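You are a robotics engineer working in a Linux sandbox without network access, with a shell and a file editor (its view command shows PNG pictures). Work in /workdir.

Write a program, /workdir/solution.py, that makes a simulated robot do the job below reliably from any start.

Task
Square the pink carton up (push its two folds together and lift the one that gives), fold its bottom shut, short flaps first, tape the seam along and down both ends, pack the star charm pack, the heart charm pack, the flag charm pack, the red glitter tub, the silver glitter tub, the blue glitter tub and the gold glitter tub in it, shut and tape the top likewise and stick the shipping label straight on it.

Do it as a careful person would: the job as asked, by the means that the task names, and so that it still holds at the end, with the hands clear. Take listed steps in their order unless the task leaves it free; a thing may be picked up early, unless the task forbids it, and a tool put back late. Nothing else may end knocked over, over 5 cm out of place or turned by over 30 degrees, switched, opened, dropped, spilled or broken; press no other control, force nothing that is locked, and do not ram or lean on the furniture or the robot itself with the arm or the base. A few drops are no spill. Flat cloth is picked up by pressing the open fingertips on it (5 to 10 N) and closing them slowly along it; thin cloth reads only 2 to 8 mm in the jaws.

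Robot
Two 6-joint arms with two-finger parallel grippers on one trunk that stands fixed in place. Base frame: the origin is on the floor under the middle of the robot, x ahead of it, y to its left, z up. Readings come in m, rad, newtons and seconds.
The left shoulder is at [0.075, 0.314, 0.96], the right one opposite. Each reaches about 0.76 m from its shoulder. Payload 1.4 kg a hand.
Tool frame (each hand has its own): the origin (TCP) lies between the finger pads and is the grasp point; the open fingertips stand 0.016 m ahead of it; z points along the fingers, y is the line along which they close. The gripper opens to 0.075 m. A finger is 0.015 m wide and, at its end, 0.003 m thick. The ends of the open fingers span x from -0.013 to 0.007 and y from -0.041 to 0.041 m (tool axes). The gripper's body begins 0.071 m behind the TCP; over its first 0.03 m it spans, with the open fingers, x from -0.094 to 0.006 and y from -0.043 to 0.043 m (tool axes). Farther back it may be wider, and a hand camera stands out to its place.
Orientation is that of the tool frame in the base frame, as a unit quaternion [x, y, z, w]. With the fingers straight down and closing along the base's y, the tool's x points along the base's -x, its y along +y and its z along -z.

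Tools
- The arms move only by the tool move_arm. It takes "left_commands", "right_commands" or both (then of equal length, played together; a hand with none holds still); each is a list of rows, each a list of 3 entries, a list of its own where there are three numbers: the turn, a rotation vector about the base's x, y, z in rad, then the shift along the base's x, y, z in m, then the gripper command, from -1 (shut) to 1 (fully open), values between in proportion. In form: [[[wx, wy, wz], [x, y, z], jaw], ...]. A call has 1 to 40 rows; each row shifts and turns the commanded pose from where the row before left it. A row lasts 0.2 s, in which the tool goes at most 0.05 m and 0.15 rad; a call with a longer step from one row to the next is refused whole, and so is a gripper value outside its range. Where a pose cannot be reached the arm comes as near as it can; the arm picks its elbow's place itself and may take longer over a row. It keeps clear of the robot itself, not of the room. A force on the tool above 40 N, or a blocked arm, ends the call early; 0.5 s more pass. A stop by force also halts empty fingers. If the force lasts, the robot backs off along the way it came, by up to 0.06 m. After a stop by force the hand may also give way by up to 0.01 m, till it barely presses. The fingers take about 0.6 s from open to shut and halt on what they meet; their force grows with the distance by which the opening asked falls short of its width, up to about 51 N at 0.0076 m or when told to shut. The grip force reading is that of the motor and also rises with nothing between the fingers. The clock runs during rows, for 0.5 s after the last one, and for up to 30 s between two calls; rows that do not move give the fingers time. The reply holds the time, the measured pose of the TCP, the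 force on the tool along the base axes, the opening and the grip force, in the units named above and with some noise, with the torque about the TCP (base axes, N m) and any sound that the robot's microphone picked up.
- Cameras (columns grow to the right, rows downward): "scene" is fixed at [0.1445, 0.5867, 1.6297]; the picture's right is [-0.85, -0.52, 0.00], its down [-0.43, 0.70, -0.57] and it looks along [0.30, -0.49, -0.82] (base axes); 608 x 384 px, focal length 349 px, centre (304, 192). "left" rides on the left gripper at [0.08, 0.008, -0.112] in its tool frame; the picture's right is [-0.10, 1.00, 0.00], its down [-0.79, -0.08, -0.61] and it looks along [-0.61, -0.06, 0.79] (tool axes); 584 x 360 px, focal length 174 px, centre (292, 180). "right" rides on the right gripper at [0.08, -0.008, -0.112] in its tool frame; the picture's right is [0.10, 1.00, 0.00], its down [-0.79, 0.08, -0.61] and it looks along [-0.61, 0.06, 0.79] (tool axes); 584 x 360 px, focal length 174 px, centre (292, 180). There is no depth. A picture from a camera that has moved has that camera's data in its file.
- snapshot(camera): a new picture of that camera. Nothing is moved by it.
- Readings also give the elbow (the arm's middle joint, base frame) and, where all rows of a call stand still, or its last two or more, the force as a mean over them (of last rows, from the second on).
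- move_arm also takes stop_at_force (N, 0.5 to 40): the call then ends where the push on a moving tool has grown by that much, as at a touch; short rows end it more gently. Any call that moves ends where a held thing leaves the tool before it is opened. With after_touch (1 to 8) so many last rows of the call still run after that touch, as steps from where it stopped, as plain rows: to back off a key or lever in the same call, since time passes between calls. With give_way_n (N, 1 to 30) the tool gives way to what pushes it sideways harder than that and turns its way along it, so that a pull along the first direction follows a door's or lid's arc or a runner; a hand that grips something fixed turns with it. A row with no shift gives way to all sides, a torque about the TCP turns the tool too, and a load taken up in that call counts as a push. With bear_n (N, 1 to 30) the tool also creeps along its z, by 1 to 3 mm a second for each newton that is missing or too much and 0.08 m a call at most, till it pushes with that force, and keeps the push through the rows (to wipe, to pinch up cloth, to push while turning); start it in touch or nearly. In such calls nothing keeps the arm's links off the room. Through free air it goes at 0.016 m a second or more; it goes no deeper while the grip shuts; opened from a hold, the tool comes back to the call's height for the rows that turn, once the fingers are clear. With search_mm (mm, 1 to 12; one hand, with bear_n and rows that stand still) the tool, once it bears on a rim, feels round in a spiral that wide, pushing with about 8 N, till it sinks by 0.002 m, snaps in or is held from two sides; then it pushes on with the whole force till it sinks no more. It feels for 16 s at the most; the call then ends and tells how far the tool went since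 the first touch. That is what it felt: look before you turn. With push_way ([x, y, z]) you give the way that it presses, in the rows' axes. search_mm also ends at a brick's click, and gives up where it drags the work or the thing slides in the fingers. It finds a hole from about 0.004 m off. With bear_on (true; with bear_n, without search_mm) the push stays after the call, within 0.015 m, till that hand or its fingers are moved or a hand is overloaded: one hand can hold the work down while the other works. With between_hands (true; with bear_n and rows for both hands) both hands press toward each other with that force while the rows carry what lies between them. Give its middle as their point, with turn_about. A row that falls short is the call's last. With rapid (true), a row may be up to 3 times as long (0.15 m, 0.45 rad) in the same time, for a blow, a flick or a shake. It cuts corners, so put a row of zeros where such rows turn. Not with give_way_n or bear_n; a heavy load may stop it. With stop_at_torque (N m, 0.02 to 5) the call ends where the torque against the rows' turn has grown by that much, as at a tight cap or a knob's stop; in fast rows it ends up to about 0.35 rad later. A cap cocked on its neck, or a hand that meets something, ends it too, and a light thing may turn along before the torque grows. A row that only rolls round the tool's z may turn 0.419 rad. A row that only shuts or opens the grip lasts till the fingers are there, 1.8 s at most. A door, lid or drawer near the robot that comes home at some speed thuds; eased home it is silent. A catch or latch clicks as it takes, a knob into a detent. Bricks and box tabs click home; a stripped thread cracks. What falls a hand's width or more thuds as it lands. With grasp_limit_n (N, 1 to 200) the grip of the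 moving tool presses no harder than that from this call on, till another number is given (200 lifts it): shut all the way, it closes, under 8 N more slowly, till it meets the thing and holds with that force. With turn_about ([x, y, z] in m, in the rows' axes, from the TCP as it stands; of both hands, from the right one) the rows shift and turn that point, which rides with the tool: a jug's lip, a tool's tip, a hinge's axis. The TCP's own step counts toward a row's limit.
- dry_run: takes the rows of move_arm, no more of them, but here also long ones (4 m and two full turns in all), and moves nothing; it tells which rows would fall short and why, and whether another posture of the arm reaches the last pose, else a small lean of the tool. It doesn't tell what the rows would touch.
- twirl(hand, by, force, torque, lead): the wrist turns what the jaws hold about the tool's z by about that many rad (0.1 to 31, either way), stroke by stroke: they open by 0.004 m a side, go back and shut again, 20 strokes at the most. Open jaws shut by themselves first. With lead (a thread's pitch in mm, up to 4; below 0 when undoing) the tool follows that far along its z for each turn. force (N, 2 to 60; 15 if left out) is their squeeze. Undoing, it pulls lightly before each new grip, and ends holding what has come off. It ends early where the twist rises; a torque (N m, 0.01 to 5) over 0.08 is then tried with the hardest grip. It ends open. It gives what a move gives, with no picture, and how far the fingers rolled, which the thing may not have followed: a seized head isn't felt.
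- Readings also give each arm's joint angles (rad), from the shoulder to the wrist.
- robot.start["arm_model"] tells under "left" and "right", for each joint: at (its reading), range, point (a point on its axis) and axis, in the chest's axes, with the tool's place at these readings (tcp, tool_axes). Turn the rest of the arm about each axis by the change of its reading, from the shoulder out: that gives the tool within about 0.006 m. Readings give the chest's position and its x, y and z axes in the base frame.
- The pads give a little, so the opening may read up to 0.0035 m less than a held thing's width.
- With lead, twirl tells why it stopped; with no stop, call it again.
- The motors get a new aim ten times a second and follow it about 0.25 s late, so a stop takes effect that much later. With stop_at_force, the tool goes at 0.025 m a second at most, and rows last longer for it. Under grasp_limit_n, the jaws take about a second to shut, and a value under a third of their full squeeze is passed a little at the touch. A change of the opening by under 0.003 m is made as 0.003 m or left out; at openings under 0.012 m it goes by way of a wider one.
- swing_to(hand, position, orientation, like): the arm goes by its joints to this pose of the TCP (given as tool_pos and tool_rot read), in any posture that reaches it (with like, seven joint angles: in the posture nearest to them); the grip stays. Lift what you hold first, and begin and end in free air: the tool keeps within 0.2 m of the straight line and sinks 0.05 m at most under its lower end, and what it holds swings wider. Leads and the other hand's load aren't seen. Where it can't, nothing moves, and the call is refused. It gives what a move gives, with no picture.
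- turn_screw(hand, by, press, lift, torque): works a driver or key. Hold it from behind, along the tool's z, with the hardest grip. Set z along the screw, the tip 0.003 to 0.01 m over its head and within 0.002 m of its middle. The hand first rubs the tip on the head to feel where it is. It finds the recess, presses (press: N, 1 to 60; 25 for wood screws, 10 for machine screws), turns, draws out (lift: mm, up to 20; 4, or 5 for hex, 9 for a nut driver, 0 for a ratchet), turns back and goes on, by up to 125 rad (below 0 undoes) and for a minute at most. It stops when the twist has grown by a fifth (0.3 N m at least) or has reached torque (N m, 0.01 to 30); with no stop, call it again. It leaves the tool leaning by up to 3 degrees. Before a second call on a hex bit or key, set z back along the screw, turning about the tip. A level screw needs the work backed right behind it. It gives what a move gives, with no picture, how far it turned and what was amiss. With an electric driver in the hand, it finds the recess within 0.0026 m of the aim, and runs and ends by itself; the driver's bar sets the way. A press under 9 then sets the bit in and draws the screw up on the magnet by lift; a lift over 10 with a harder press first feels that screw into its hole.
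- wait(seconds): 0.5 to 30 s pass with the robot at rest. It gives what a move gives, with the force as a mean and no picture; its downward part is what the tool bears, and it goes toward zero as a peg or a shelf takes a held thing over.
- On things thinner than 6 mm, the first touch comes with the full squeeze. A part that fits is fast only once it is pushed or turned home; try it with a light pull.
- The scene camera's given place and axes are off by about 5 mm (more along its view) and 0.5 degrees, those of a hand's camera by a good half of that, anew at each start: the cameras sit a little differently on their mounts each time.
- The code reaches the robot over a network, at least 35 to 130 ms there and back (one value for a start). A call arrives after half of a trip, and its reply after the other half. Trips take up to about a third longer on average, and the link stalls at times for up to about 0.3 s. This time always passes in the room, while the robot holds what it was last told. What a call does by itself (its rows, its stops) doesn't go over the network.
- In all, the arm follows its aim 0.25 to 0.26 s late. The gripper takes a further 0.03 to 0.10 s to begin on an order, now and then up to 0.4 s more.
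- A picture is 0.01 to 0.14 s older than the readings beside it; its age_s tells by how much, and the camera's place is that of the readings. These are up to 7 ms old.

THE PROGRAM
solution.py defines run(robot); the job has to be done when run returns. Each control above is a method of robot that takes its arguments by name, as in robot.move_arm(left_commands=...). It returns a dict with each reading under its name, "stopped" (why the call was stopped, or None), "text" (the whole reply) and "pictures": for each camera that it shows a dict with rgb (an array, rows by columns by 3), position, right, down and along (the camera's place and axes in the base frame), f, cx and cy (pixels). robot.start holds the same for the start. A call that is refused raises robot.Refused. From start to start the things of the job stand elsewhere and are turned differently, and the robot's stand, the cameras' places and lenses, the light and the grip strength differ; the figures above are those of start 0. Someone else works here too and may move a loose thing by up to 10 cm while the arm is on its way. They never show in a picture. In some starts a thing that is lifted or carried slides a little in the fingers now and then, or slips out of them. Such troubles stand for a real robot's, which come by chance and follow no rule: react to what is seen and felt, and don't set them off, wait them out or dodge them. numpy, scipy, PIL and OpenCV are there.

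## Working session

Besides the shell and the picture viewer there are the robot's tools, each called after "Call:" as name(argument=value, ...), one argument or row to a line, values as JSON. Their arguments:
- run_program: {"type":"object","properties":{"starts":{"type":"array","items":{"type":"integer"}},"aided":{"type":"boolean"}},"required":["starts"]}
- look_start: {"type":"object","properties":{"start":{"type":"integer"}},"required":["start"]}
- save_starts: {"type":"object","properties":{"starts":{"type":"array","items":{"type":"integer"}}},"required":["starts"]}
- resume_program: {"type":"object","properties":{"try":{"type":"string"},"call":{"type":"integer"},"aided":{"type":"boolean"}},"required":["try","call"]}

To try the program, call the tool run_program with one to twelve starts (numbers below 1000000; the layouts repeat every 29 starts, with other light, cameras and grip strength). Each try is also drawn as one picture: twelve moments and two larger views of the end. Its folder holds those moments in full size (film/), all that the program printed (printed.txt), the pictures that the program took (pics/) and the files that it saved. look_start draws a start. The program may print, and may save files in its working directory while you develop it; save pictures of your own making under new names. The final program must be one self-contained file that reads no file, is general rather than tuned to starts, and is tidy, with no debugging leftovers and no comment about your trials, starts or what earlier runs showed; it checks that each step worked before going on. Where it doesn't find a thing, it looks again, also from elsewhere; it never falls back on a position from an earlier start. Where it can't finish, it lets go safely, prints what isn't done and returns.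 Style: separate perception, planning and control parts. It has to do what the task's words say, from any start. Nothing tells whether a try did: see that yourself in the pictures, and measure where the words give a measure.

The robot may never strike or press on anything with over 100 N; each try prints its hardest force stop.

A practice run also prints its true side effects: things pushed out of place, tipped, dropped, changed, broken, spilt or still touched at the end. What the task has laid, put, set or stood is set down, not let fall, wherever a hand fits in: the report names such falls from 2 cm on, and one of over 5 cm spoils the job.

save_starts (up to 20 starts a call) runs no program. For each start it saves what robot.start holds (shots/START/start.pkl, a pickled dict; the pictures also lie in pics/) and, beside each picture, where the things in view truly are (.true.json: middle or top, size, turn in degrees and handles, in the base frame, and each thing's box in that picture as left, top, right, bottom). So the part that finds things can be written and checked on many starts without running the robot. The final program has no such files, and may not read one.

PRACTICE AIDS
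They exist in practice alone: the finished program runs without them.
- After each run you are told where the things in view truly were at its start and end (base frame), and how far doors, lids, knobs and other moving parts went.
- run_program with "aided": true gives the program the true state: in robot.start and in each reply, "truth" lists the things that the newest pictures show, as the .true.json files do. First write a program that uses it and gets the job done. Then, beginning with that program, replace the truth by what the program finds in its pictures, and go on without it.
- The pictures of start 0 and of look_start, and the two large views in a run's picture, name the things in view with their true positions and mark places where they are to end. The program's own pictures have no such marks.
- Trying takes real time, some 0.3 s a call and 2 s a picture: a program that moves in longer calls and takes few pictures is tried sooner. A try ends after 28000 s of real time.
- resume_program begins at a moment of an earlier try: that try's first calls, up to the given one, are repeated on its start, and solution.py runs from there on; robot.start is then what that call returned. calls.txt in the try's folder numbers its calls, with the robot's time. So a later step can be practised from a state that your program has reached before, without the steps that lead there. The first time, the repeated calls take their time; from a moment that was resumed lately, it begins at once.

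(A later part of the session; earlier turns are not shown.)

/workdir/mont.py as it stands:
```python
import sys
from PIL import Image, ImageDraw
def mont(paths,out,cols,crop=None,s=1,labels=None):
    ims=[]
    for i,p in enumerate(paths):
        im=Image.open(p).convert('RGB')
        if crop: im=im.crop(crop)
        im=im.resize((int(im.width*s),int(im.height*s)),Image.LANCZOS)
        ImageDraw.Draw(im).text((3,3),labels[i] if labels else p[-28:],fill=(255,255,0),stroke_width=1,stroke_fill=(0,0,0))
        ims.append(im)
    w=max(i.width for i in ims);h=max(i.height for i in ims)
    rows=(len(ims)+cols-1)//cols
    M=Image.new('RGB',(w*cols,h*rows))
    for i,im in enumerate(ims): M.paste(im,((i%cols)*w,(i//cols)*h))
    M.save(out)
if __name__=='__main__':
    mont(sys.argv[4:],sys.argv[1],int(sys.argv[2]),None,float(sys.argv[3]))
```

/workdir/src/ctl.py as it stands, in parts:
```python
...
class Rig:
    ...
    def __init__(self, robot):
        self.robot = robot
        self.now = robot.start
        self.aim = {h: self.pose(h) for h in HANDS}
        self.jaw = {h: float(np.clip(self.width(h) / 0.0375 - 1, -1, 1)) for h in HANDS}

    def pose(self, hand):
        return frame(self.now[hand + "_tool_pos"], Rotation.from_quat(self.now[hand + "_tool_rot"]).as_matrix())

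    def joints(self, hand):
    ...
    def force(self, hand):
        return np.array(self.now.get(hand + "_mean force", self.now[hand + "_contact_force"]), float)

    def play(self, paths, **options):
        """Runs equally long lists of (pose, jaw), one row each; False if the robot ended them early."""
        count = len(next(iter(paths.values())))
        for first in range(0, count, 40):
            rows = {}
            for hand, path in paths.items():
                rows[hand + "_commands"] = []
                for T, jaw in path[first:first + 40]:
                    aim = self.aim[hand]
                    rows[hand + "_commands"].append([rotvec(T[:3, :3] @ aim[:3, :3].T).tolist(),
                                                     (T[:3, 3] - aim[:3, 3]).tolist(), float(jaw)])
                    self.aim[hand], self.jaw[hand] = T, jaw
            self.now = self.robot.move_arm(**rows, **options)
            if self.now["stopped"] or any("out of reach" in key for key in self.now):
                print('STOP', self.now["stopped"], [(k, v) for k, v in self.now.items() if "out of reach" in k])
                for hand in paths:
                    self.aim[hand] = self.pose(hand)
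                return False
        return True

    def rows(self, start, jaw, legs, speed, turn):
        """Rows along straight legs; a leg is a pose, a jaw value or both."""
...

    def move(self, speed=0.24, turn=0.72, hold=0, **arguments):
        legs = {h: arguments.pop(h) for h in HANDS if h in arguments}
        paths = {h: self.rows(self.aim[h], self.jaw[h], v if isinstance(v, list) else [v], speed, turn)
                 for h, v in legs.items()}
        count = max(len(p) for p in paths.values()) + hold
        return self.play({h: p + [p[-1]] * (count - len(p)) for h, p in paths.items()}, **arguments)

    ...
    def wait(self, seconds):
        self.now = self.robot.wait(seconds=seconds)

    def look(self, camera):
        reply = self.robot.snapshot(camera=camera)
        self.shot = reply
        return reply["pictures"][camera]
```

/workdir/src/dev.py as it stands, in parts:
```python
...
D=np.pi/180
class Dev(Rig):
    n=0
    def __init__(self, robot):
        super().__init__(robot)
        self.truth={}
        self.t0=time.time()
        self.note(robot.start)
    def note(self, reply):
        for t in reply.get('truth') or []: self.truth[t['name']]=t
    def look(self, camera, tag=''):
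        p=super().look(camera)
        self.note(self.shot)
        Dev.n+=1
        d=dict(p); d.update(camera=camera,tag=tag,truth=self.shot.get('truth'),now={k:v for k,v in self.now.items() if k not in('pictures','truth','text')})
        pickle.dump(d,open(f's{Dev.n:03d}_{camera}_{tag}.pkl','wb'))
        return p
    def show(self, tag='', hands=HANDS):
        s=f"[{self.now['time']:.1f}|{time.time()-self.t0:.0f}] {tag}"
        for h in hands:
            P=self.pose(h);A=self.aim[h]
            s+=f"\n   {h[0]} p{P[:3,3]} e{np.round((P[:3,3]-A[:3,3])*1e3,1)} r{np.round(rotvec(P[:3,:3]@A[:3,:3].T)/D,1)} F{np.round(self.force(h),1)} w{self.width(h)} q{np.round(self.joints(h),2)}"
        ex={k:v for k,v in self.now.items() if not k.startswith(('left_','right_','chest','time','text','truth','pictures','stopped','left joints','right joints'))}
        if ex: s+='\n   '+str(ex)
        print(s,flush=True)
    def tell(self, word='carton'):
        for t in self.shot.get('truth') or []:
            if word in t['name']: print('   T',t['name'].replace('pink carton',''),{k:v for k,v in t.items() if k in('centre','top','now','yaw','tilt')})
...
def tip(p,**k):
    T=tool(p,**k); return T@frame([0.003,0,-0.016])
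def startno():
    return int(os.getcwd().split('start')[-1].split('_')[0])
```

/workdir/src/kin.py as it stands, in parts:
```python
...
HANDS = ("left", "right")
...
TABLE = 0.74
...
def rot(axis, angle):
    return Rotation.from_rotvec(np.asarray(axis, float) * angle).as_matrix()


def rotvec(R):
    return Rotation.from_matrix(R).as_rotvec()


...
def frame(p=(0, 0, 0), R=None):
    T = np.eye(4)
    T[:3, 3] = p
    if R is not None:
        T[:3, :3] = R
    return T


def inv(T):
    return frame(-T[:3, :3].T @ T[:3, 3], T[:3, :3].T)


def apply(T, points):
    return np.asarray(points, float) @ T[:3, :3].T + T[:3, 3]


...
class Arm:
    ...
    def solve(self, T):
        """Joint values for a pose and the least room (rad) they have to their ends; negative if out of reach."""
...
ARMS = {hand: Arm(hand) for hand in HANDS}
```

View /workdir/v/a.png

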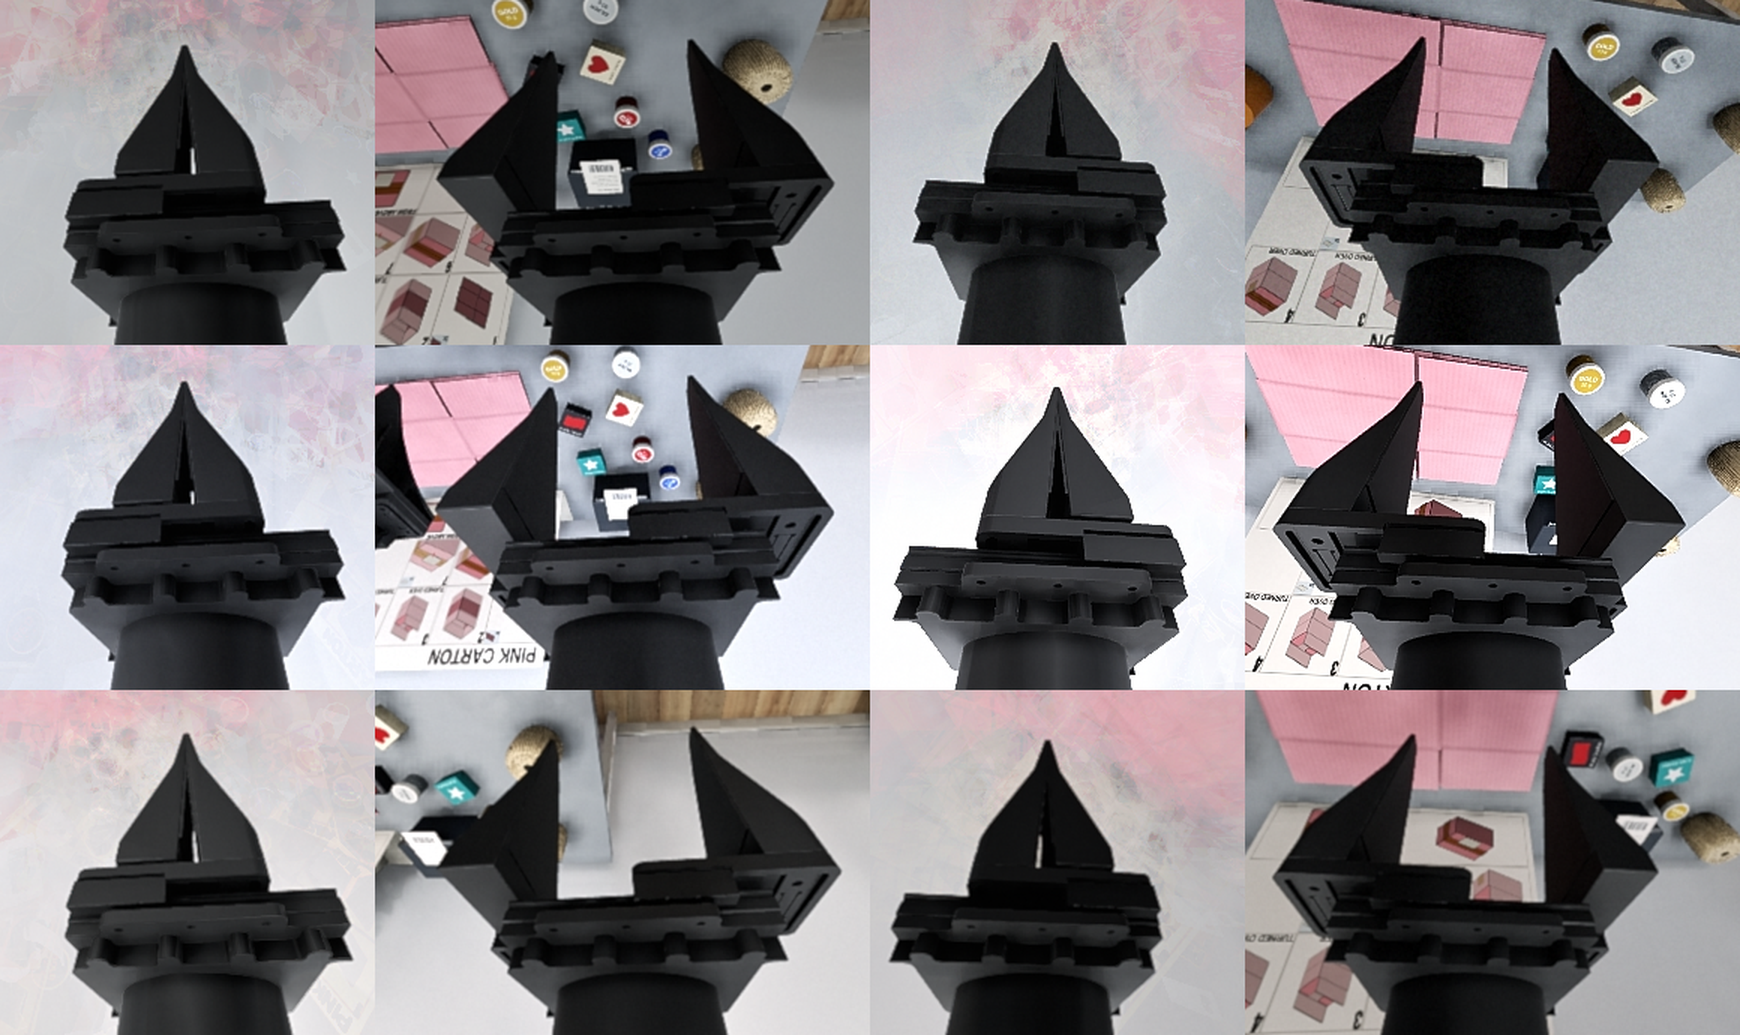

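```bash
cd /workdir
python3 - <<'E'
s=open('src/ctl.py').read()
s=s.replace('''        self.now = robot.start
''','''        self.now = robot.start
        self.offset = {h: np.zeros(6) for h in HANDS}
''')
s=s.replace('''    def pose(self, hand):
        return frame(self.now[hand + "_tool_pos"], Rotation.from_quat(self.now[hand + "_tool_rot"]).as_matrix())
''','''    def read_pose(self, hand):
        return frame(self.now[hand + "_tool_pos"], Rotation.from_quat(self.now[hand + "_tool_rot"]).as_matrix())

    def to_true(self, hand, T, sign=1):
        """A pose as the motors read it, turned into the true one (or back, with sign -1)."""
        arm = ARMS[hand]
        q = arm.solve(T)[0]
        return arm.pose(q + sign * self.offset[hand]) @ inv(arm.pose(q)) @ T

    def pose(self, hand):
        return self.to_true(hand, self.read_pose(hand))

    def set_offsets(self, offsets):
        sent = {h: self.to_true(h, self.aim[h], -1) for h in HANDS}
        self.offset = offsets
        self.aim = {h: self.to_true(h, sent[h]) for h in HANDS}
''')
s=s.replace('''                    aim = self.aim[hand]
                    rows[hand + "_commands"].append([rotvec(T[:3, :3] @ aim[:3, :3].T).tolist(),
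                                                     (T[:3, 3] - aim[:3, 3]).tolist(), float(jaw)])
''','''                    a, b = self.to_true(hand, self.aim[hand], -1), self.to_true(hand, T, -1)
                    rows[hand + "_commands"].append([rotvec(b[:3, :3] @ a[:3, :3].T).tolist(),
                                                     (b[:3, 3] - a[:3, 3]).tolist(), float(jaw)])
''')
s=s.replace("speed=0.24, turn=0.72","speed=0.23, turn=0.69")
s=s.replace('''        for first in range(0, count, 40):''','''        for hand, path in paths.items():
            for T, _ in path:
                q, room = ARMS[hand].solve(self.to_true(hand, T, -1))
                if room < 0:
                    print('UNREACHABLE', hand, T[:3, 3], q, room)
                    break
        for first in range(0, count, 40):''')
open('src/ctl.py','w').write(s)
s=open('src/dev.py').read()
s=s.replace('''        self.note(robot.start)
''','''        self.note(robot.start)
        k=startno()%29
        if k in OFF: self.set_offsets({h:np.array(o)*D for h,o in zip(HANDS,OFF[k])})
''')
s=s.replace('class Dev(','''OFF={10:([-0.45,1.9,-1.9,2.7,-0.55,0.45],[0.1,0.55,-1.05,0.9,0.8,-2.8]),6:([-0.8,2.9,-2.15,3.2,-0.6,1.2],[-1.0,1.6,-2.4,3.0,-2.9,-0.8])}
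class Dev(''')
s+='''
def _st(self):
    self.note(self.now)
    cur={t['name']:t for t in self.now.get('truth') or []}
    o=[]
    for k,t in cur.items():
        if k=='pink carton': o.append(f"C{t['centre']} y{t['yaw']} t{t['tilt']}")
        elif 'carton' in k and 'now' in t: o.append(''.join(w[0] for w in k.split()[2:])+f"={t['now']:.0f}")
    return ' '.join(sorted(o))
Dev.st=_st
def _log(self,tag,hands=HANDS):
    s=f"[{self.now['time']:.1f}] {tag:8s}"
    for h in hands:
        P=self.pose(h);A=self.aim[h]
        s+=f" {h[0]}{np.round(P[:3,3]*1e3).astype(int)} e{np.round((P[:3,3]-A[:3,3])*1e3).astype(int)} F{np.round(self.force(h)).astype(int)}"
    print(s,'|',self.st(),flush=True)
Dev.log=_log
def pad():
    print('\\n'.join(['.'*50]*40))
'''
open('src/dev.py','w').write(s)
E
cat > solution.py <<'E'
import sys; sys.path.insert(0,'/workdir/src')
from dev import *
def run(robot):
    g=Dev(robot); v=startno()//29
    ins=g.truth['pink carton inside']; yaw=(ins['yaw']+90)
    C=frame(ins['top'][:2]+[TABLE],rot(Z,yaw*D))@frame([0.045,0,0])
    P=lambda y,z,x=0: apply(C,[x,y,z])
    rr=[25,40,25][v]; push=[0.012,0.012,0.025][v]
    L=lambda y,z: tip(P(y,z),yaw=yaw,roll=-12,pitch=15)
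    R=lambda y,z: tip(P(y,z),yaw=yaw,roll=rr,pitch=10)
    g.move(left=(L(0.125,0.06),-1),right=(R(-0.28,0.10),-1)); g.log('above')
    g.look('left');g.look('right')
    g.move(left=L(0.125,0.002),right=R(-0.28,0.002),speed=0.1,hold=2); g.log('down')
    g.move(left=L(0.111-push,0.002),right=R(-0.265+push,0.002),speed=0.04,hold=1); g.log('touch')
    g.look('left');g.look('right')
    for a in (6,12,20,30,45,60,75,90):
        k=max(0,1-a/45); r=0.155-0.02*min(1,a/45)
        y=-0.11-r*np.cos(a*D)+push*k; z=r*np.sin(a*D)-0.003
        g.move(left=L(0.111-push*k,0.002),right=R(y,z),speed=0.08); g.log('a%d'%a)
        if a in (20,60,90): g.look('scene')
    g.move(left=L(0.13,0.05),right=R(-0.17,0.15)); g.wait(1)
    g.look('scene'); g.log('end')
E
```

```text
(no output)
```

Call:
run_program(
  starts=[6,35,64],
  aided=true,
)

```text
start 6: the program ran to its end; ended at 18 s after 21 calls; force stops 0; side effects: none; picture: runs/007_start6/film.png
truly, at the start (base frame, m): pink carton middle [0.425, -0.185, 0.742], turned -90.0 degrees; star charm pack middle [0.478, 0.131, 0.753], turned -69.0 degrees; pink carton inside top [0.38, -0.185, 0.818], turned -90.0 degrees; heart charm pack middle [0.355, 0.06, 0.753], turned -59.0 degrees; flag charm pack middle [0.457, -0.022, 0.753], turned -179.0 degrees; red glitter tub middle [0.265, -0.044, 0.758], turned -135.0 degrees; silver glitter tub middle [0.473, 0.048, 0.758], turned -3.0 degrees; blue glitter tub middle [0.278, 0.086, 0.758], turned 88.0 degrees; gold glitter tub middle [0.552, 0.169, 0.758], turned 70.0 degrees; shipping label middle [0.573, 0.07, 0.815], turned -90.0 degrees; pink carton left bottom flap middle [0.34, -0.15, 0.748], turned to 0.0 degrees (shut 90.0, open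 0.0); pink carton front bottom flap middle [0.336, -0.185, 0.742], turned to 0.0 degrees (shut 90.0, open 0.0); pink carton left wall middle [0.425, -0.15, 0.748], turned to 2.0 degrees (shut 90.0, open 0.0); pink carton back bottom flap middle [0.336, -0.335, 0.751], turned to 0.0 degrees (shut 90.0, open 0.0); pink carton left top flap middle [0.51, -0.15, 0.748], turned to 0.0 degrees (shut 90.0, open 0.0); pink carton back wall middle [0.425, -0.335, 0.751], turned to 178.0 degrees (shut 90.0, open 0.0)
truly, at the end (base frame, m): pink carton middle [0.426, -0.176, 0.742], turned -89.0 degrees; star charm pack middle [0.478, 0.131, 0.753], turned -69.0 degrees; pink carton inside top [0.381, -0.176, 0.818], turned -89.0 degrees; heart charm pack middle [0.355, 0.06, 0.753], turned -59.0 degrees; flag charm pack middle [0.457, -0.022, 0.753], turned -179.0 degrees; red glitter tub middle [0.265, -0.044, 0.758], turned -135.0 degrees; silver glitter tub middle [0.473, 0.048, 0.758], turned -3.0 degrees; blue glitter tub middle [0.278, 0.086, 0.758], turned 88.0 degrees; gold glitter tub middle [0.552, 0.169, 0.758], turned 70.0 degrees; shipping label middle [0.573, 0.07, 0.815], turned -90.0 degrees; pink carton left wall middle [0.425, -0.141, 0.748], turned to 2.0 degrees (shut 90.0, open 0.0); pink carton left bottom flap middle [0.34, -0.142, 0.748], turned to 0.0 degrees (shut 90.0, open 0.0); pink carton left top flap middle [0.51, -0.14, 0.748], turned to 0.0 degrees (shut 90.0, open 0.0); pink carton back wall middle [0.428, -0.326, 0.751], turned to 178.0 degrees (shut 90.0, open 0.0); pink carton front bottom flap middle [0.337, -0.177, 0.742], turned to 0.0 degrees (shut 90.0, open 0.0); pink carton front top flap middle [0.515, -0.175, 0.742], turned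 to 0.0 degrees (shut 90.0, open 0.0)
truly, parts that move: pink carton left bottom flap turns from 90 (shut) to 0 (open) degrees: 0 at the start, 0 to 0 on the way, 0 at the end; pink carton front bottom flap turns from 90 (shut) to 0 (open) degrees: 0 at the start, 0 to 0 on the way, 0 at the end; pink carton left wall turns from 90 (shut) to 0 (open) degrees: 2 at the start, 2 to 2 on the way, 2 at the end; pink carton back bottom flap turns from 90 (shut) to 0 (open) degrees: 0 at the start, 0 to 0.1 on the way, 0.1 at the end; pink carton left top flap turns from 90 (shut) to 0 (open) degrees: 0 at the start, 0 to 0 on the way, 0 at the end; pink carton back wall turns from 90 (shut) to 0 (open) degrees: 178 at the start, 178 to 178 on the way, 178 at the end; pink carton right wall turns from 90 (shut) to 0 (open) degrees: 2 at the start, 2 to 2 on the way, 2 at the end; pink carton right bottom flap turns from 90 (shut) to 0 (open) degrees: -0 at the start, -0 to -0 on the way, -0 at the end
[3.2] above    l[418 -60 816] e[ 0 -3  1] F[-4  4 -1] r[ 418 -473  851] e[-2 -1 -3] F[-5  4  1] | C[0.425, -0.185, 0.742] y-90.0 t0 bw=178 fbf=0 lbf=0 ltf=0 lw=2
[5.3] down     l[417 -59 758] e[-1 -2  1] F[-1  0  2] r[ 419 -473  755] e[-1 -1 -1] F[-1  1  3] | C[0.425, -0.185, 0.742] y-90.0 t0 lbf=0 ltf=0 lw=2 rbf=-0 rw=2
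[6.9] touch    l[421 -86 759] e[ 3 -3  2] F[-4  4  1] r[ 421 -458  755] e[  2 -13  -1] F[ 1 -8  8] | C[0.425, -0.185, 0.742] y-90.0 t0 lbf=0 ltf=0 lw=2 rtf=-0 rw=2
[7.8] a6       l[420 -83 756] e[ 1 -2  0] F[ 5 -4  2] r[ 420 -448  762] e[ 0 -5 -4] F[ 5 -3 -2] | C[0.425, -0.179, 0.742] y-90.0 t0 bw=178 lbf=0 ltf=0 lw=2 rbf=-0 rw=2
[8.6] a12      l[420 -81 757] e[ 2 -1  0] F[ 5 -4  1] r[ 423 -446  777] e[ 4 -6 -5] F[ 0 -2 -2] | C[0.425, -0.178, 0.746] y-90.0 t2 bw=178 lbf=0 ltf=0 lw=2 rbf=-0 rw=2
[9.6] a20      l[420 -78 757] e[ 2 -1  1] F[ 4 -4 -1] r[ 421 -436  798] e[ 1 -4 -3] F[ 4 -3 -1] | C[0.426, -0.176, 0.742] y-89.0 t0 bw=178 lbf=0 ltf=0 lw=2 rbf=-0 rw=2
[10.6] a30      l[420 -78 757] e[ 2 -3  1] F[ 4 -5  1] r[ 420 -424  820] e[ 1 -3 -2] F[ 5 -4 -1] | C[0.426, -0.176, 0.742] y-89.0 t0 bw=178 fbf=-0 lbf=0 ltf=0 lw=2 rbf=-0 rw=2
[12.0] a45      l[420 -75 757] e[ 2 -5  0] F[ 4 -6  0] r[ 421 -400  843] e[ 1 -3 -3] F[ 6 -3 -1] | C[0.426, -0.176, 0.742] y-89.0 t0 bw=178 fbf=0 lbf=0 ltf=0 lw=2 rbf=-0 rw=2
[13.2] a60      l[420 -75 757] e[ 2 -5  0] F[ 3 -5  0] r[ 420 -371  865] e[ 1 -1 -2] F[ 4 -2 -1] | C[0.426, -0.176, 0.742] y-89.0 t0 bw=178 fbf=0 lbf=0 ltf=0 lw=2 rbf=-0 rw=2
[14.4] a75      l[420 -75 757] e[ 2 -4  0] F[ 4 -4  1] r[ 419 -338  881] e[ 0 -1  0] F[ 5 -2  0] | C[0.426, -0.176, 0.742] y-89.0 t0 bbf=0 bw=178 fbf=0 lbf=0 ltf=0 lw=2 rw=2
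[15.6] a90      l[420 -75 757] e[ 2 -4  0] F[ 3 -4  0] r[ 417 -302  886] e[-3  0  0] F[ 5 -1 -1] | C[0.426, -0.176, 0.742] y-89.0 t0 bbf=0 bw=178 fbf=0 lbf=0 ltf=0 lw=2 rw=2
[18.2] end      l[420 -53 802] e[ 2 -2 -2] F[ 4 -4 -1] r[ 418 -364  904] e[-1 -2  0] F[-5  2 -1] | C[0.426, -0.176, 0.742] y-89.0 t0 bw=178 fbf=0 lbf=0 ltf=0 lw=2 rbf=-0 rw=2

start 35: the program ran to its end; ended at 20 s after 21 calls; force stops 0; side effects: none; picture: runs/007_start35/film.png
truly, at the start (base frame, m): pink carton middle [0.425, -0.185, 0.742], turned -90.0 degrees; star charm pack middle [0.478, 0.131, 0.753], turned -69.0 degrees; pink carton inside top [0.38, -0.185, 0.818], turned -90.0 degrees; heart charm pack middle [0.355, 0.06, 0.753], turned -59.0 degrees; flag charm pack middle [0.457, -0.022, 0.753], turned -179.0 degrees; red glitter tub middle [0.265, -0.044, 0.758], turned -135.0 degrees; silver glitter tub middle [0.473, 0.048, 0.758], turned -3.0 degrees; blue glitter tub middle [0.278, 0.086, 0.758], turned 88.0 degrees; gold glitter tub middle [0.552, 0.169, 0.758], turned 70.0 degrees; shipping label middle [0.573, 0.07, 0.815], turned -90.0 degrees; pink carton left bottom flap middle [0.34, -0.15, 0.748], turned to 0.0 degrees (shut 90.0, open 0.0); pink carton front bottom flap middle [0.336, -0.185, 0.742], turned to 0.0 degrees (shut 90.0, open 0.0); ball of twine middle [0.4, 0.3, 0.775], turned 40.0 degrees; pink carton left wall middle [0.425, -0.15, 0.748], turned to 2.0 degrees (shut 90.0, open 0.0); pink carton back bottom flap middle [0.336, -0.335, 0.751], turned to 0.0 degrees (shut 90.0, open 0.0); pink carton left top flap middle [0.51, -0.15, 0.748], turned to 0.0 degrees (shut 90.0, open 0.0)
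truly, at the end (base frame, m): pink carton middle [0.425, -0.172, 0.742], turned -90.0 degrees; star charm pack middle [0.478, 0.131, 0.753], turned -69.0 degrees; pink carton inside top [0.38, -0.172, 0.818], turned -90.0 degrees; heart charm pack middle [0.355, 0.06, 0.753], turned -59.0 degrees; flag charm pack middle [0.519, -0.006, 0.753], turned -163.0 degrees; red glitter tub middle [0.265, -0.044, 0.758], turned -135.0 degrees; silver glitter tub middle [0.473, 0.048, 0.758], turned -3.0 degrees; blue glitter tub middle [0.278, 0.086, 0.758], turned 88.0 degrees; gold glitter tub middle [0.552, 0.169, 0.758], turned 70.0 degrees; shipping label middle [0.573, 0.07, 0.815], turned -90.0 degrees; pink carton left wall middle [0.425, -0.137, 0.748], turned to 2.0 degrees (shut 90.0, open 0.0); pink carton left bottom flap middle [0.34, -0.137, 0.748], turned to 0.0 degrees (shut 90.0, open 0.0); pink carton left top flap middle [0.51, -0.137, 0.748], turned to 0.0 degrees (shut 90.0, open 0.0); pink carton back wall middle [0.425, -0.322, 0.751], turned to 178.0 degrees (shut 90.0, open 0.0); pink carton right wall middle [0.425, -0.358, 0.744], turned to 2.0 degrees (shut 90.0, open 0.0); pink carton front bottom flap middle [0.336, -0.172, 0.742], turned to 0.0 degrees (shut 90.0, open 0.0)
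truly, parts that move: pink carton left bottom flap turns from 90 (shut) to 0 (open) degrees: 0 at the start, 0 to 0 on the way, 0 at the end; pink carton front bottom flap turns from 90 (shut) to 0 (open) degrees: 0 at the start, 0 to 0 on the way, 0 at the end; pink carton left wall turns from 90 (shut) to 0 (open) degrees: 2 at the start, 2 to 2 on the way, 2 at the end; pink carton back bottom flap turns from 90 (shut) to 0 (open) degrees: 0 at the start, 0 to 0 on the way, 0 at the end; pink carton left top flap turns from 90 (shut) to 0 (open) degrees: 0 at the start, 0 to 0 on the way, 0 at the end; pink carton right wall turns from 90 (shut) to 0 (open) degrees: 2 at the start, 2 to 2 on the way, 2 at the end; pink carton back wall turns from 90 (shut) to 0 (open) degrees: 178 at the start, 178 to 178 on the way, 178 at the end; pink carton right top flap turns from 90 (shut) to 0 (open) degrees: -0 at the start, -0 to -0 on the way, -0 at the end
[2.7] above    l[416 -55 816] e[-2  1  2] F[-5  5  0] r[ 420 -478  851] e[ 0 -3  0] F[-6  5  0] | C[0.425, -0.185, 0.742] y-90.0 t0 bw=178 lbf=0 ltf=0 lw=2 rw=2
[5.1] down     l[417 -56 759] e[-1  1  2] F[0 0 2] r[ 416 -471  765] e[-4  4 12] F[-2  2 10] | C[0.425, -0.185, 0.742] y-90.0 t0 lbf=0 ltf=0 lw=2 rbf=-0 rw=2
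[6.8] touch    l[419 -85 759] e[ 1 -3  3] F[-4  5  1] r[ 414 -448  757] e[-6  0  4] F[ 2 -5  3] | C[0.425, -0.177, 0.742] y-90.0 t0 bw=178 lbf=0 ltf=0 lw=2 rbf=-0 rw=2
[8.0] a6       l[419 -84 759] e[ 1 -3  2] F[ 2 -2  1] r[ 417 -448  762] e[-3 -2 -3] F[ 4 -5 -2] | C[0.425, -0.176, 0.742] y-90.0 t0 bw=178 lbf=0 ltf=0 lw=2 rbf=-0 rw=2
[8.9] a12      l[418 -82 757] e[ 0 -2  1] F[ 5 -6  1] r[ 420 -445  776] e[ 0 -3 -4] F[ 5 -3 -2] | C[0.425, -0.176, 0.742] y-90.0 t0 bw=178 lbf=0 ltf=0 lw=2 rbf=-0 rw=2
[10.0] a20      l[419 -81 757] e[ 1 -4  1] F[ 5 -6  0] r[ 420 -438  795] e[ 0 -2 -4] F[ 4 -4 -2] | C[0.425, -0.176, 0.742] y-90.0 t0 bw=178 lbf=0 ltf=0 lw=2 rbf=-0 rw=2
[11.2] a30      l[419 -80 757] e[ 1 -6  1] F[ 4 -7  0] r[ 420 -427  816] e[ 0 -3 -4] F[ 5 -4 -2] | C[0.425, -0.176, 0.742] y-90.0 t0 bw=178 lbf=0 ltf=0 lw=2 rbf=-0 rw=2
[12.5] a45      l[419 -76 757] e[ 1 -5  0] F[ 4 -6  0] r[ 418 -402  842] e[-2 -1 -2] F[ 4 -3 -1] | C[0.425, -0.173, 0.742] y-90.0 t0 bw=178 fbf=0 lbf=0 ltf=0 lw=2 rw=2
[13.8] a60      l[419 -76 757] e[ 1 -5  0] F[ 3 -5  1] r[ 418 -374  863] e[-2 -2 -2] F[ 4 -3  0] | C[0.425, -0.172, 0.742] y-90.0 t0 bw=178 fbf=0 lbf=0 ltf=0 lw=2 rw=2
[15.2] a75      l[419 -76 757] e[ 1 -5  0] F[ 3 -6  0] r[ 417 -341  878] e[-3 -1 -1] F[ 5 -3 -1] | C[0.425, -0.172, 0.742] y-90.0 t0 bw=178 fbf=0 lbf=0 ltf=0 lw=2 rw=2
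[16.5] a90      l[419 -75 757] e[ 1 -5  0] F[ 4 -4  0] r[ 417 -306  882] e[-3 -1 -2] F[ 5 -2 -2] | C[0.425, -0.172, 0.742] y-90.0 t0 bw=178 fbf=0 ftf=0 lbf=0 ltf=0 lw=2
[19.3] end      l[419 -53 803] e[ 1 -2 -2] F[ 4 -4 -1] r[ 422 -365  903] e[2 0 2] F[-5  3  0] | C[0.425, -0.172, 0.742] y-90.0 t0 bw=178 fbf=0 lbf=0 ltf=0 lw=2 rw=2

start 64: the program ran to its end; ended at 19 s after 21 calls; force stops 0; side effects: none; picture: runs/007_start64/film.png
truly, at the start (base frame, m): pink carton middle [0.425, -0.185, 0.742], turned -90.0 degrees; star charm pack middle [0.478, 0.131, 0.753], turned -69.0 degrees; pink carton inside top [0.38, -0.185, 0.818], turned -90.0 degrees; heart charm pack middle [0.355, 0.06, 0.753], turned -59.0 degrees; flag charm pack middle [0.457, -0.022, 0.753], turned -179.0 degrees; red glitter tub middle [0.265, -0.044, 0.758], turned -135.0 degrees; silver glitter tub middle [0.473, 0.048, 0.758], turned -3.0 degrees; blue glitter tub middle [0.278, 0.086, 0.758], turned 88.0 degrees; gold glitter tub middle [0.552, 0.169, 0.758], turned 70.0 degrees; shipping label middle [0.573, 0.07, 0.815], turned -90.0 degrees; pink carton left bottom flap middle [0.34, -0.15, 0.748], turned to 0.0 degrees (shut 90.0, open 0.0); pink carton front bottom flap middle [0.336, -0.185, 0.742], turned to 0.0 degrees (shut 90.0, open 0.0); pink carton left wall middle [0.425, -0.15, 0.748], turned to 2.0 degrees (shut 90.0, open 0.0); pink carton back bottom flap middle [0.336, -0.335, 0.751], turned to 0.0 degrees (shut 90.0, open 0.0); pink carton left top flap middle [0.51, -0.15, 0.748], turned to 0.0 degrees (shut 90.0, open 0.0); ball of twine middle [0.4, 0.3, 0.775], turned 40.0 degrees
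truly, at the end (base frame, m): pink carton middle [0.424, -0.16, 0.742], turned -90.0 degrees; star charm pack middle [0.478, 0.131, 0.753], turned -69.0 degrees; pink carton inside top [0.379, -0.16, 0.818], turned -90.0 degrees; heart charm pack middle [0.355, 0.06, 0.753], turned -59.0 degrees; flag charm pack middle [0.459, -0.023, 0.753], turned -176.0 degrees; red glitter tub middle [0.265, -0.044, 0.758], turned -135.0 degrees; silver glitter tub middle [0.473, 0.048, 0.758], turned -3.0 degrees; blue glitter tub middle [0.278, 0.086, 0.758], turned 88.0 degrees; gold glitter tub middle [0.552, 0.169, 0.758], turned 70.0 degrees; shipping label middle [0.573, 0.07, 0.815], turned -90.0 degrees; pink carton left wall middle [0.423, -0.125, 0.748], turned to 2.0 degrees (shut 90.0, open 0.0); pink carton left bottom flap middle [0.338, -0.126, 0.748], turned to 0.0 degrees (shut 90.0, open 0.0); pink carton left top flap middle [0.508, -0.125, 0.748], turned to 0.0 degrees (shut 90.0, open 0.0); pink carton front bottom flap middle [0.335, -0.161, 0.742], turned to 0.0 degrees (shut 90.0, open 0.0); pink carton front top flap middle [0.512, -0.16, 0.742], turned to 0.0 degrees (shut 90.0, open 0.0); pink carton right wall middle [0.425, -0.345, 0.744], turned to 2.0 degrees (shut 90.0, open 0.0)
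truly, parts that move: pink carton left bottom flap turns from 90 (shut) to 0 (open) degrees: 0 at the start, 0 to 0 on the way, 0 at the end; pink carton front bottom flap turns from 90 (shut) to 0 (open) degrees: 0 at the start, 0 to 0 on the way, 0 at the end; pink carton left wall turns from 90 (shut) to 0 (open) degrees: 2 at the start, 2 to 2 on the way, 2 at the end; pink carton back bottom flap turns from 90 (shut) to 0 (open) degrees: 0 at the start, 0 to 0 on the way, 0 at the end; pink carton left top flap turns from 90 (shut) to 0 (open) degrees: 0 at the start, 0 to 0 on the way, 0 at the end; pink carton right wall turns from 90 (shut) to 0 (open) degrees: 2 at the start, 2 to 2 on the way, 2 at the end; pink carton back wall turns from 90 (shut) to 0 (open) degrees: 178 at the start, 178 to 178 on the way, 178 at the end; pink carton right bottom flap turns from 90 (shut) to 0 (open) degrees: -0 at the start, -0 to -0 on the way, -0 at the end
[2.4] above    l[416 -53 814] e[-2  3 -1] F[-5  5  1] r[ 422 -476  852] e[ 3 -4 -2] F[-4  2  0] | C[0.425, -0.185, 0.742] y-90.0 t0 bw=178 lbf=0 ltf=0 lw=2 rw=2
[4.8] down     l[417 -60 759] e[-1 -3  3] F[-1 -1  5] r[ 418 -473  758] e[-1 -1  2] F[-1  0  1] | C[0.425, -0.185, 0.742] y-90.0 t0 lbf=0 ltf=0 lw=2 rbf=-0 rw=2
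[6.7] touch    l[419 -96 759] e[1 0 2] F[-6  6  0] r[ 420 -436  756] e[ 0 -4  0] F[-1 -1  1] | C[0.424, -0.168, 0.742] y-89.0 t0 bw=178 lbf=0 ltf=0 lw=2 rbf=-0 rw=2
[7.9] a6       l[418 -94 757] e[ 0 -1  1] F[ 5 -4  2] r[ 420 -435  764] e[ 1 -4 -3] F[ 0 -1 -2] | C[0.424, -0.166, 0.742] y-89.0 t0 bw=178 lbf=0 ltf=0 lw=2 rbf=-0 rw=2
[8.7] a12      l[419 -93 757] e[ 1 -4  1] F[ 5 -6  2] r[ 420 -432  780] e[ 0 -2 -2] F[ 4 -2 -1] | C[0.424, -0.166, 0.742] y-89.0 t0 bw=178 ftf=0 lbf=0 ltf=0 lw=2 rw=2
[9.8] a20      l[419 -89 758] e[ 1 -4  1] F[ 5 -6  1] r[ 419 -427  798] e[-1 -2 -3] F[ 0 -1 -3] | C[0.424, -0.166, 0.742] y-89.0 t0 bw=178 ftf=0 lbf=0 ltf=0 lw=2 rw=2
[11.1] a30      l[419 -85 757] e[ 1 -6  1] F[ 4 -6  1] r[ 420 -419  818] e[ 0 -3 -3] F[ 0 -1 -1] | C[0.424, -0.166, 0.742] y-89.0 t0 bw=178 fbf=0 ftf=0 lbf=0 ltf=0 lw=2 rw=2
[12.1] a45      l[419 -76 757] e[ 1 -6  1] F[ 4 -5  1] r[ 420 -400  844] e[ 1 -3 -2] F[ 4 -3 -1] | C[0.424, -0.16, 0.742] y-90.0 t0 bw=178 fbf=0 ftf=0 lbf=0 ltf=0 lw=2 rw=2
[13.4] a60      l[419 -76 757] e[ 1 -5  1] F[ 4 -6  1] r[ 419 -372  865] e[-1 -3 -2] F[ 5 -2 -1] | C[0.424, -0.16, 0.742] y-90.0 t0 bw=178 fbf=0 ftf=0 lbf=0 ltf=0 lw=2 rw=2
[14.8] a75      l[419 -76 757] e[ 1 -5  1] F[ 3 -5  1] r[ 417 -337  880] e[-2  0 -1] F[ 4 -2  0] | C[0.424, -0.16, 0.742] y-90.0 t0 bw=178 fbf=0 ftf=0 lbf=0 ltf=0 lw=2 rw=2
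[16.1] a90      l[419 -76 757] e[ 1 -5  1] F[ 4 -4  0] r[ 418 -301  885] e[-2  1 -1] F[ 5 -2  0] | C[0.424, -0.16, 0.742] y-90.0 t0 bw=178 fbf=0 ftf=0 lbf=0 ltf=0 lw=2 rw=2
[19.0] end      l[418 -54 803] e[ 0 -2 -1] F[ 4 -4 -1] r[ 418 -362  903] e[-1  0 -1] F[-5  2 -1] | C[0.424, -0.16, 0.742] y-90.0 t0 bw=178 fbf=0 ftf=0 lbf=0 ltf=0 lw=2 rw=2
```

```bash
cd /workdir; python3 -c "
from mont import *
import glob
f=sorted(glob.glob('runs/007_start6/pics/*.png'))[3:]
f2=sorted(glob.glob('runs/007_start64/pics/*.png'))[3:]
mont(f[2:4]+f2[2:4],'v/a.png',2,(150,60,440,260),2.5)"
```

```text
(no output)
```

View /workdir/v/a.png

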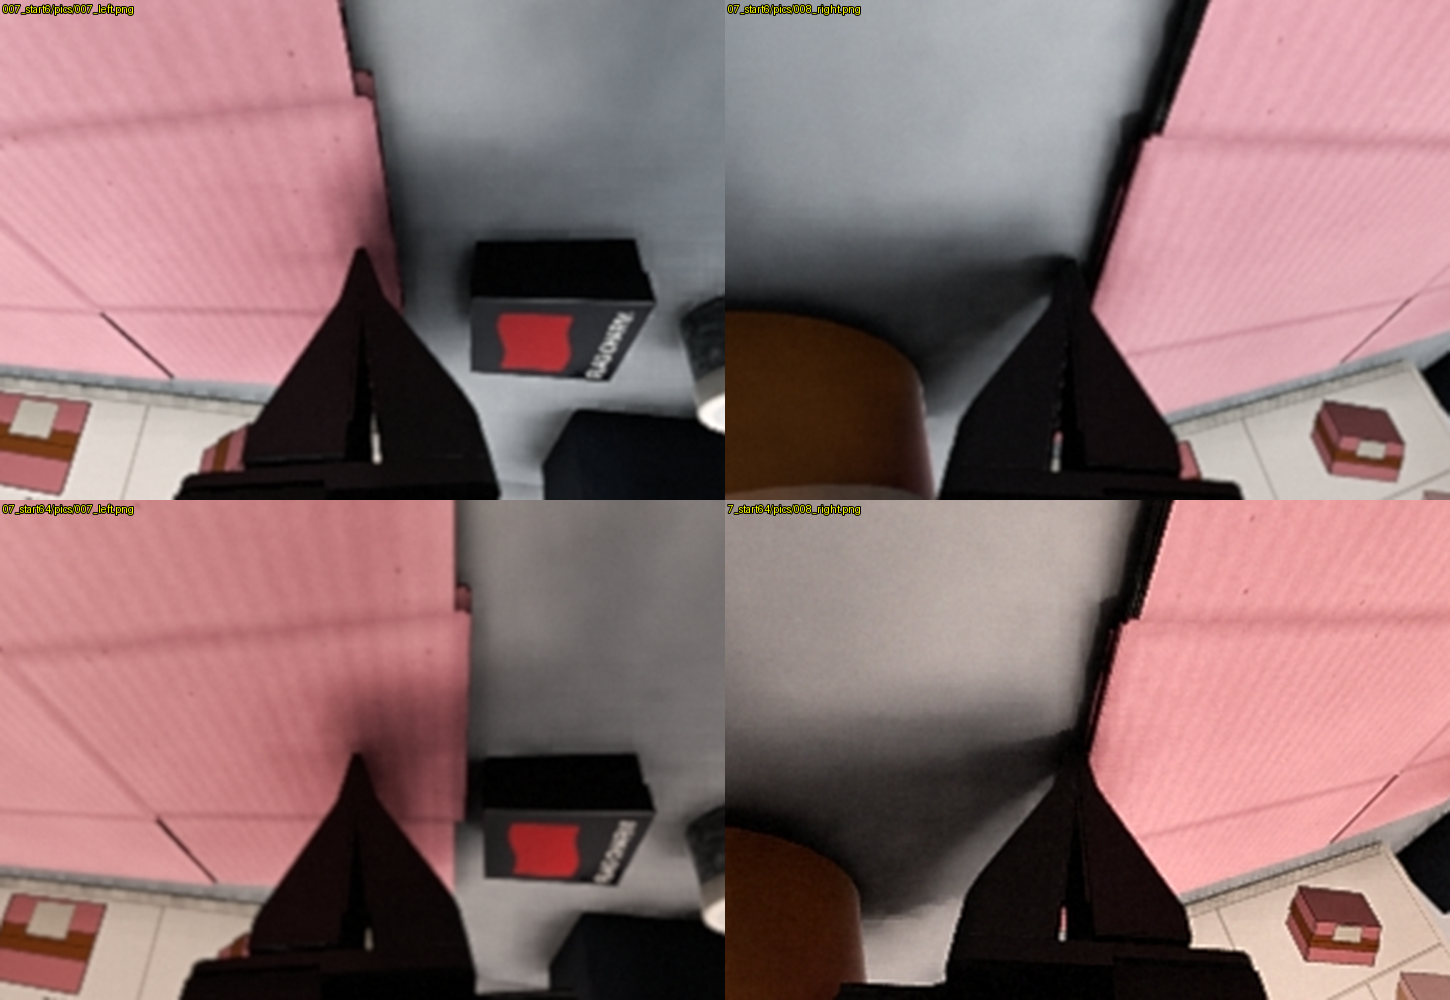

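```bash
cd /workdir; cat >> src/dev.py <<'E'
def pad():
    print('\n'.join(['='*100]*45))
E
cat > solution.py <<'E'
import sys; sys.path.insert(0,'/workdir/src')
from dev import *
def run(robot):
    g=Dev(robot); v=startno()//29
    ins=g.truth['pink carton inside']; yaw=(ins['yaw']+90)
    C=frame(ins['top'][:2]+[TABLE],rot(Z,yaw*D))@frame([0.045,0,0])
    P=lambda y,z,x=0: apply(C,[x,y,z])
    rr=[25,25][v]; push=[0.018,0.03][v]
    L=lambda y,z: tip(P(y,z),yaw=yaw,roll=-12,pitch=15)
    R=lambda y,z: tip(P(y,z),yaw=yaw,roll=rr,pitch=10)
    g.move(left=(L(0.122,0.06),-1),right=(R(-0.277,0.10),-1)); g.log('above')
    g.move(left=L(0.122,-0.014),right=R(-0.277,-0.012),speed=0.1,hold=2); g.log('down')
    dz=g.pose('right')[2,3]-R(0,0)[2,3]; print(dz,g.pose('left')[2,3]-L(0,0)[2,3])
    g.move(right=[R(-0.277,dz+0.005),R(-0.255+push,dz+0.003)],speed=0.04,hold=1); g.log('touch')
    g.look('left');g.look('right')
    for a in (6,12,20,30,45,60,75,90):
        k=max(0,1-a/45); r=0.155-0.02*min(1,a/45)
        y=-0.10-r*np.cos(a*D)+push*k; z=r*np.sin(a*D)-0.003+dz
        g.move(right=R(y,z),speed=0.08); g.log('a%d'%a)
        if a in (20,60,90): g.look('scene')
    g.move(left=L(0.13,0.05),right=R(-0.17,0.15)); g.wait(1)
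    g.look('scene'); g.log('end'); pad()
E
```

```text
(no output)
```

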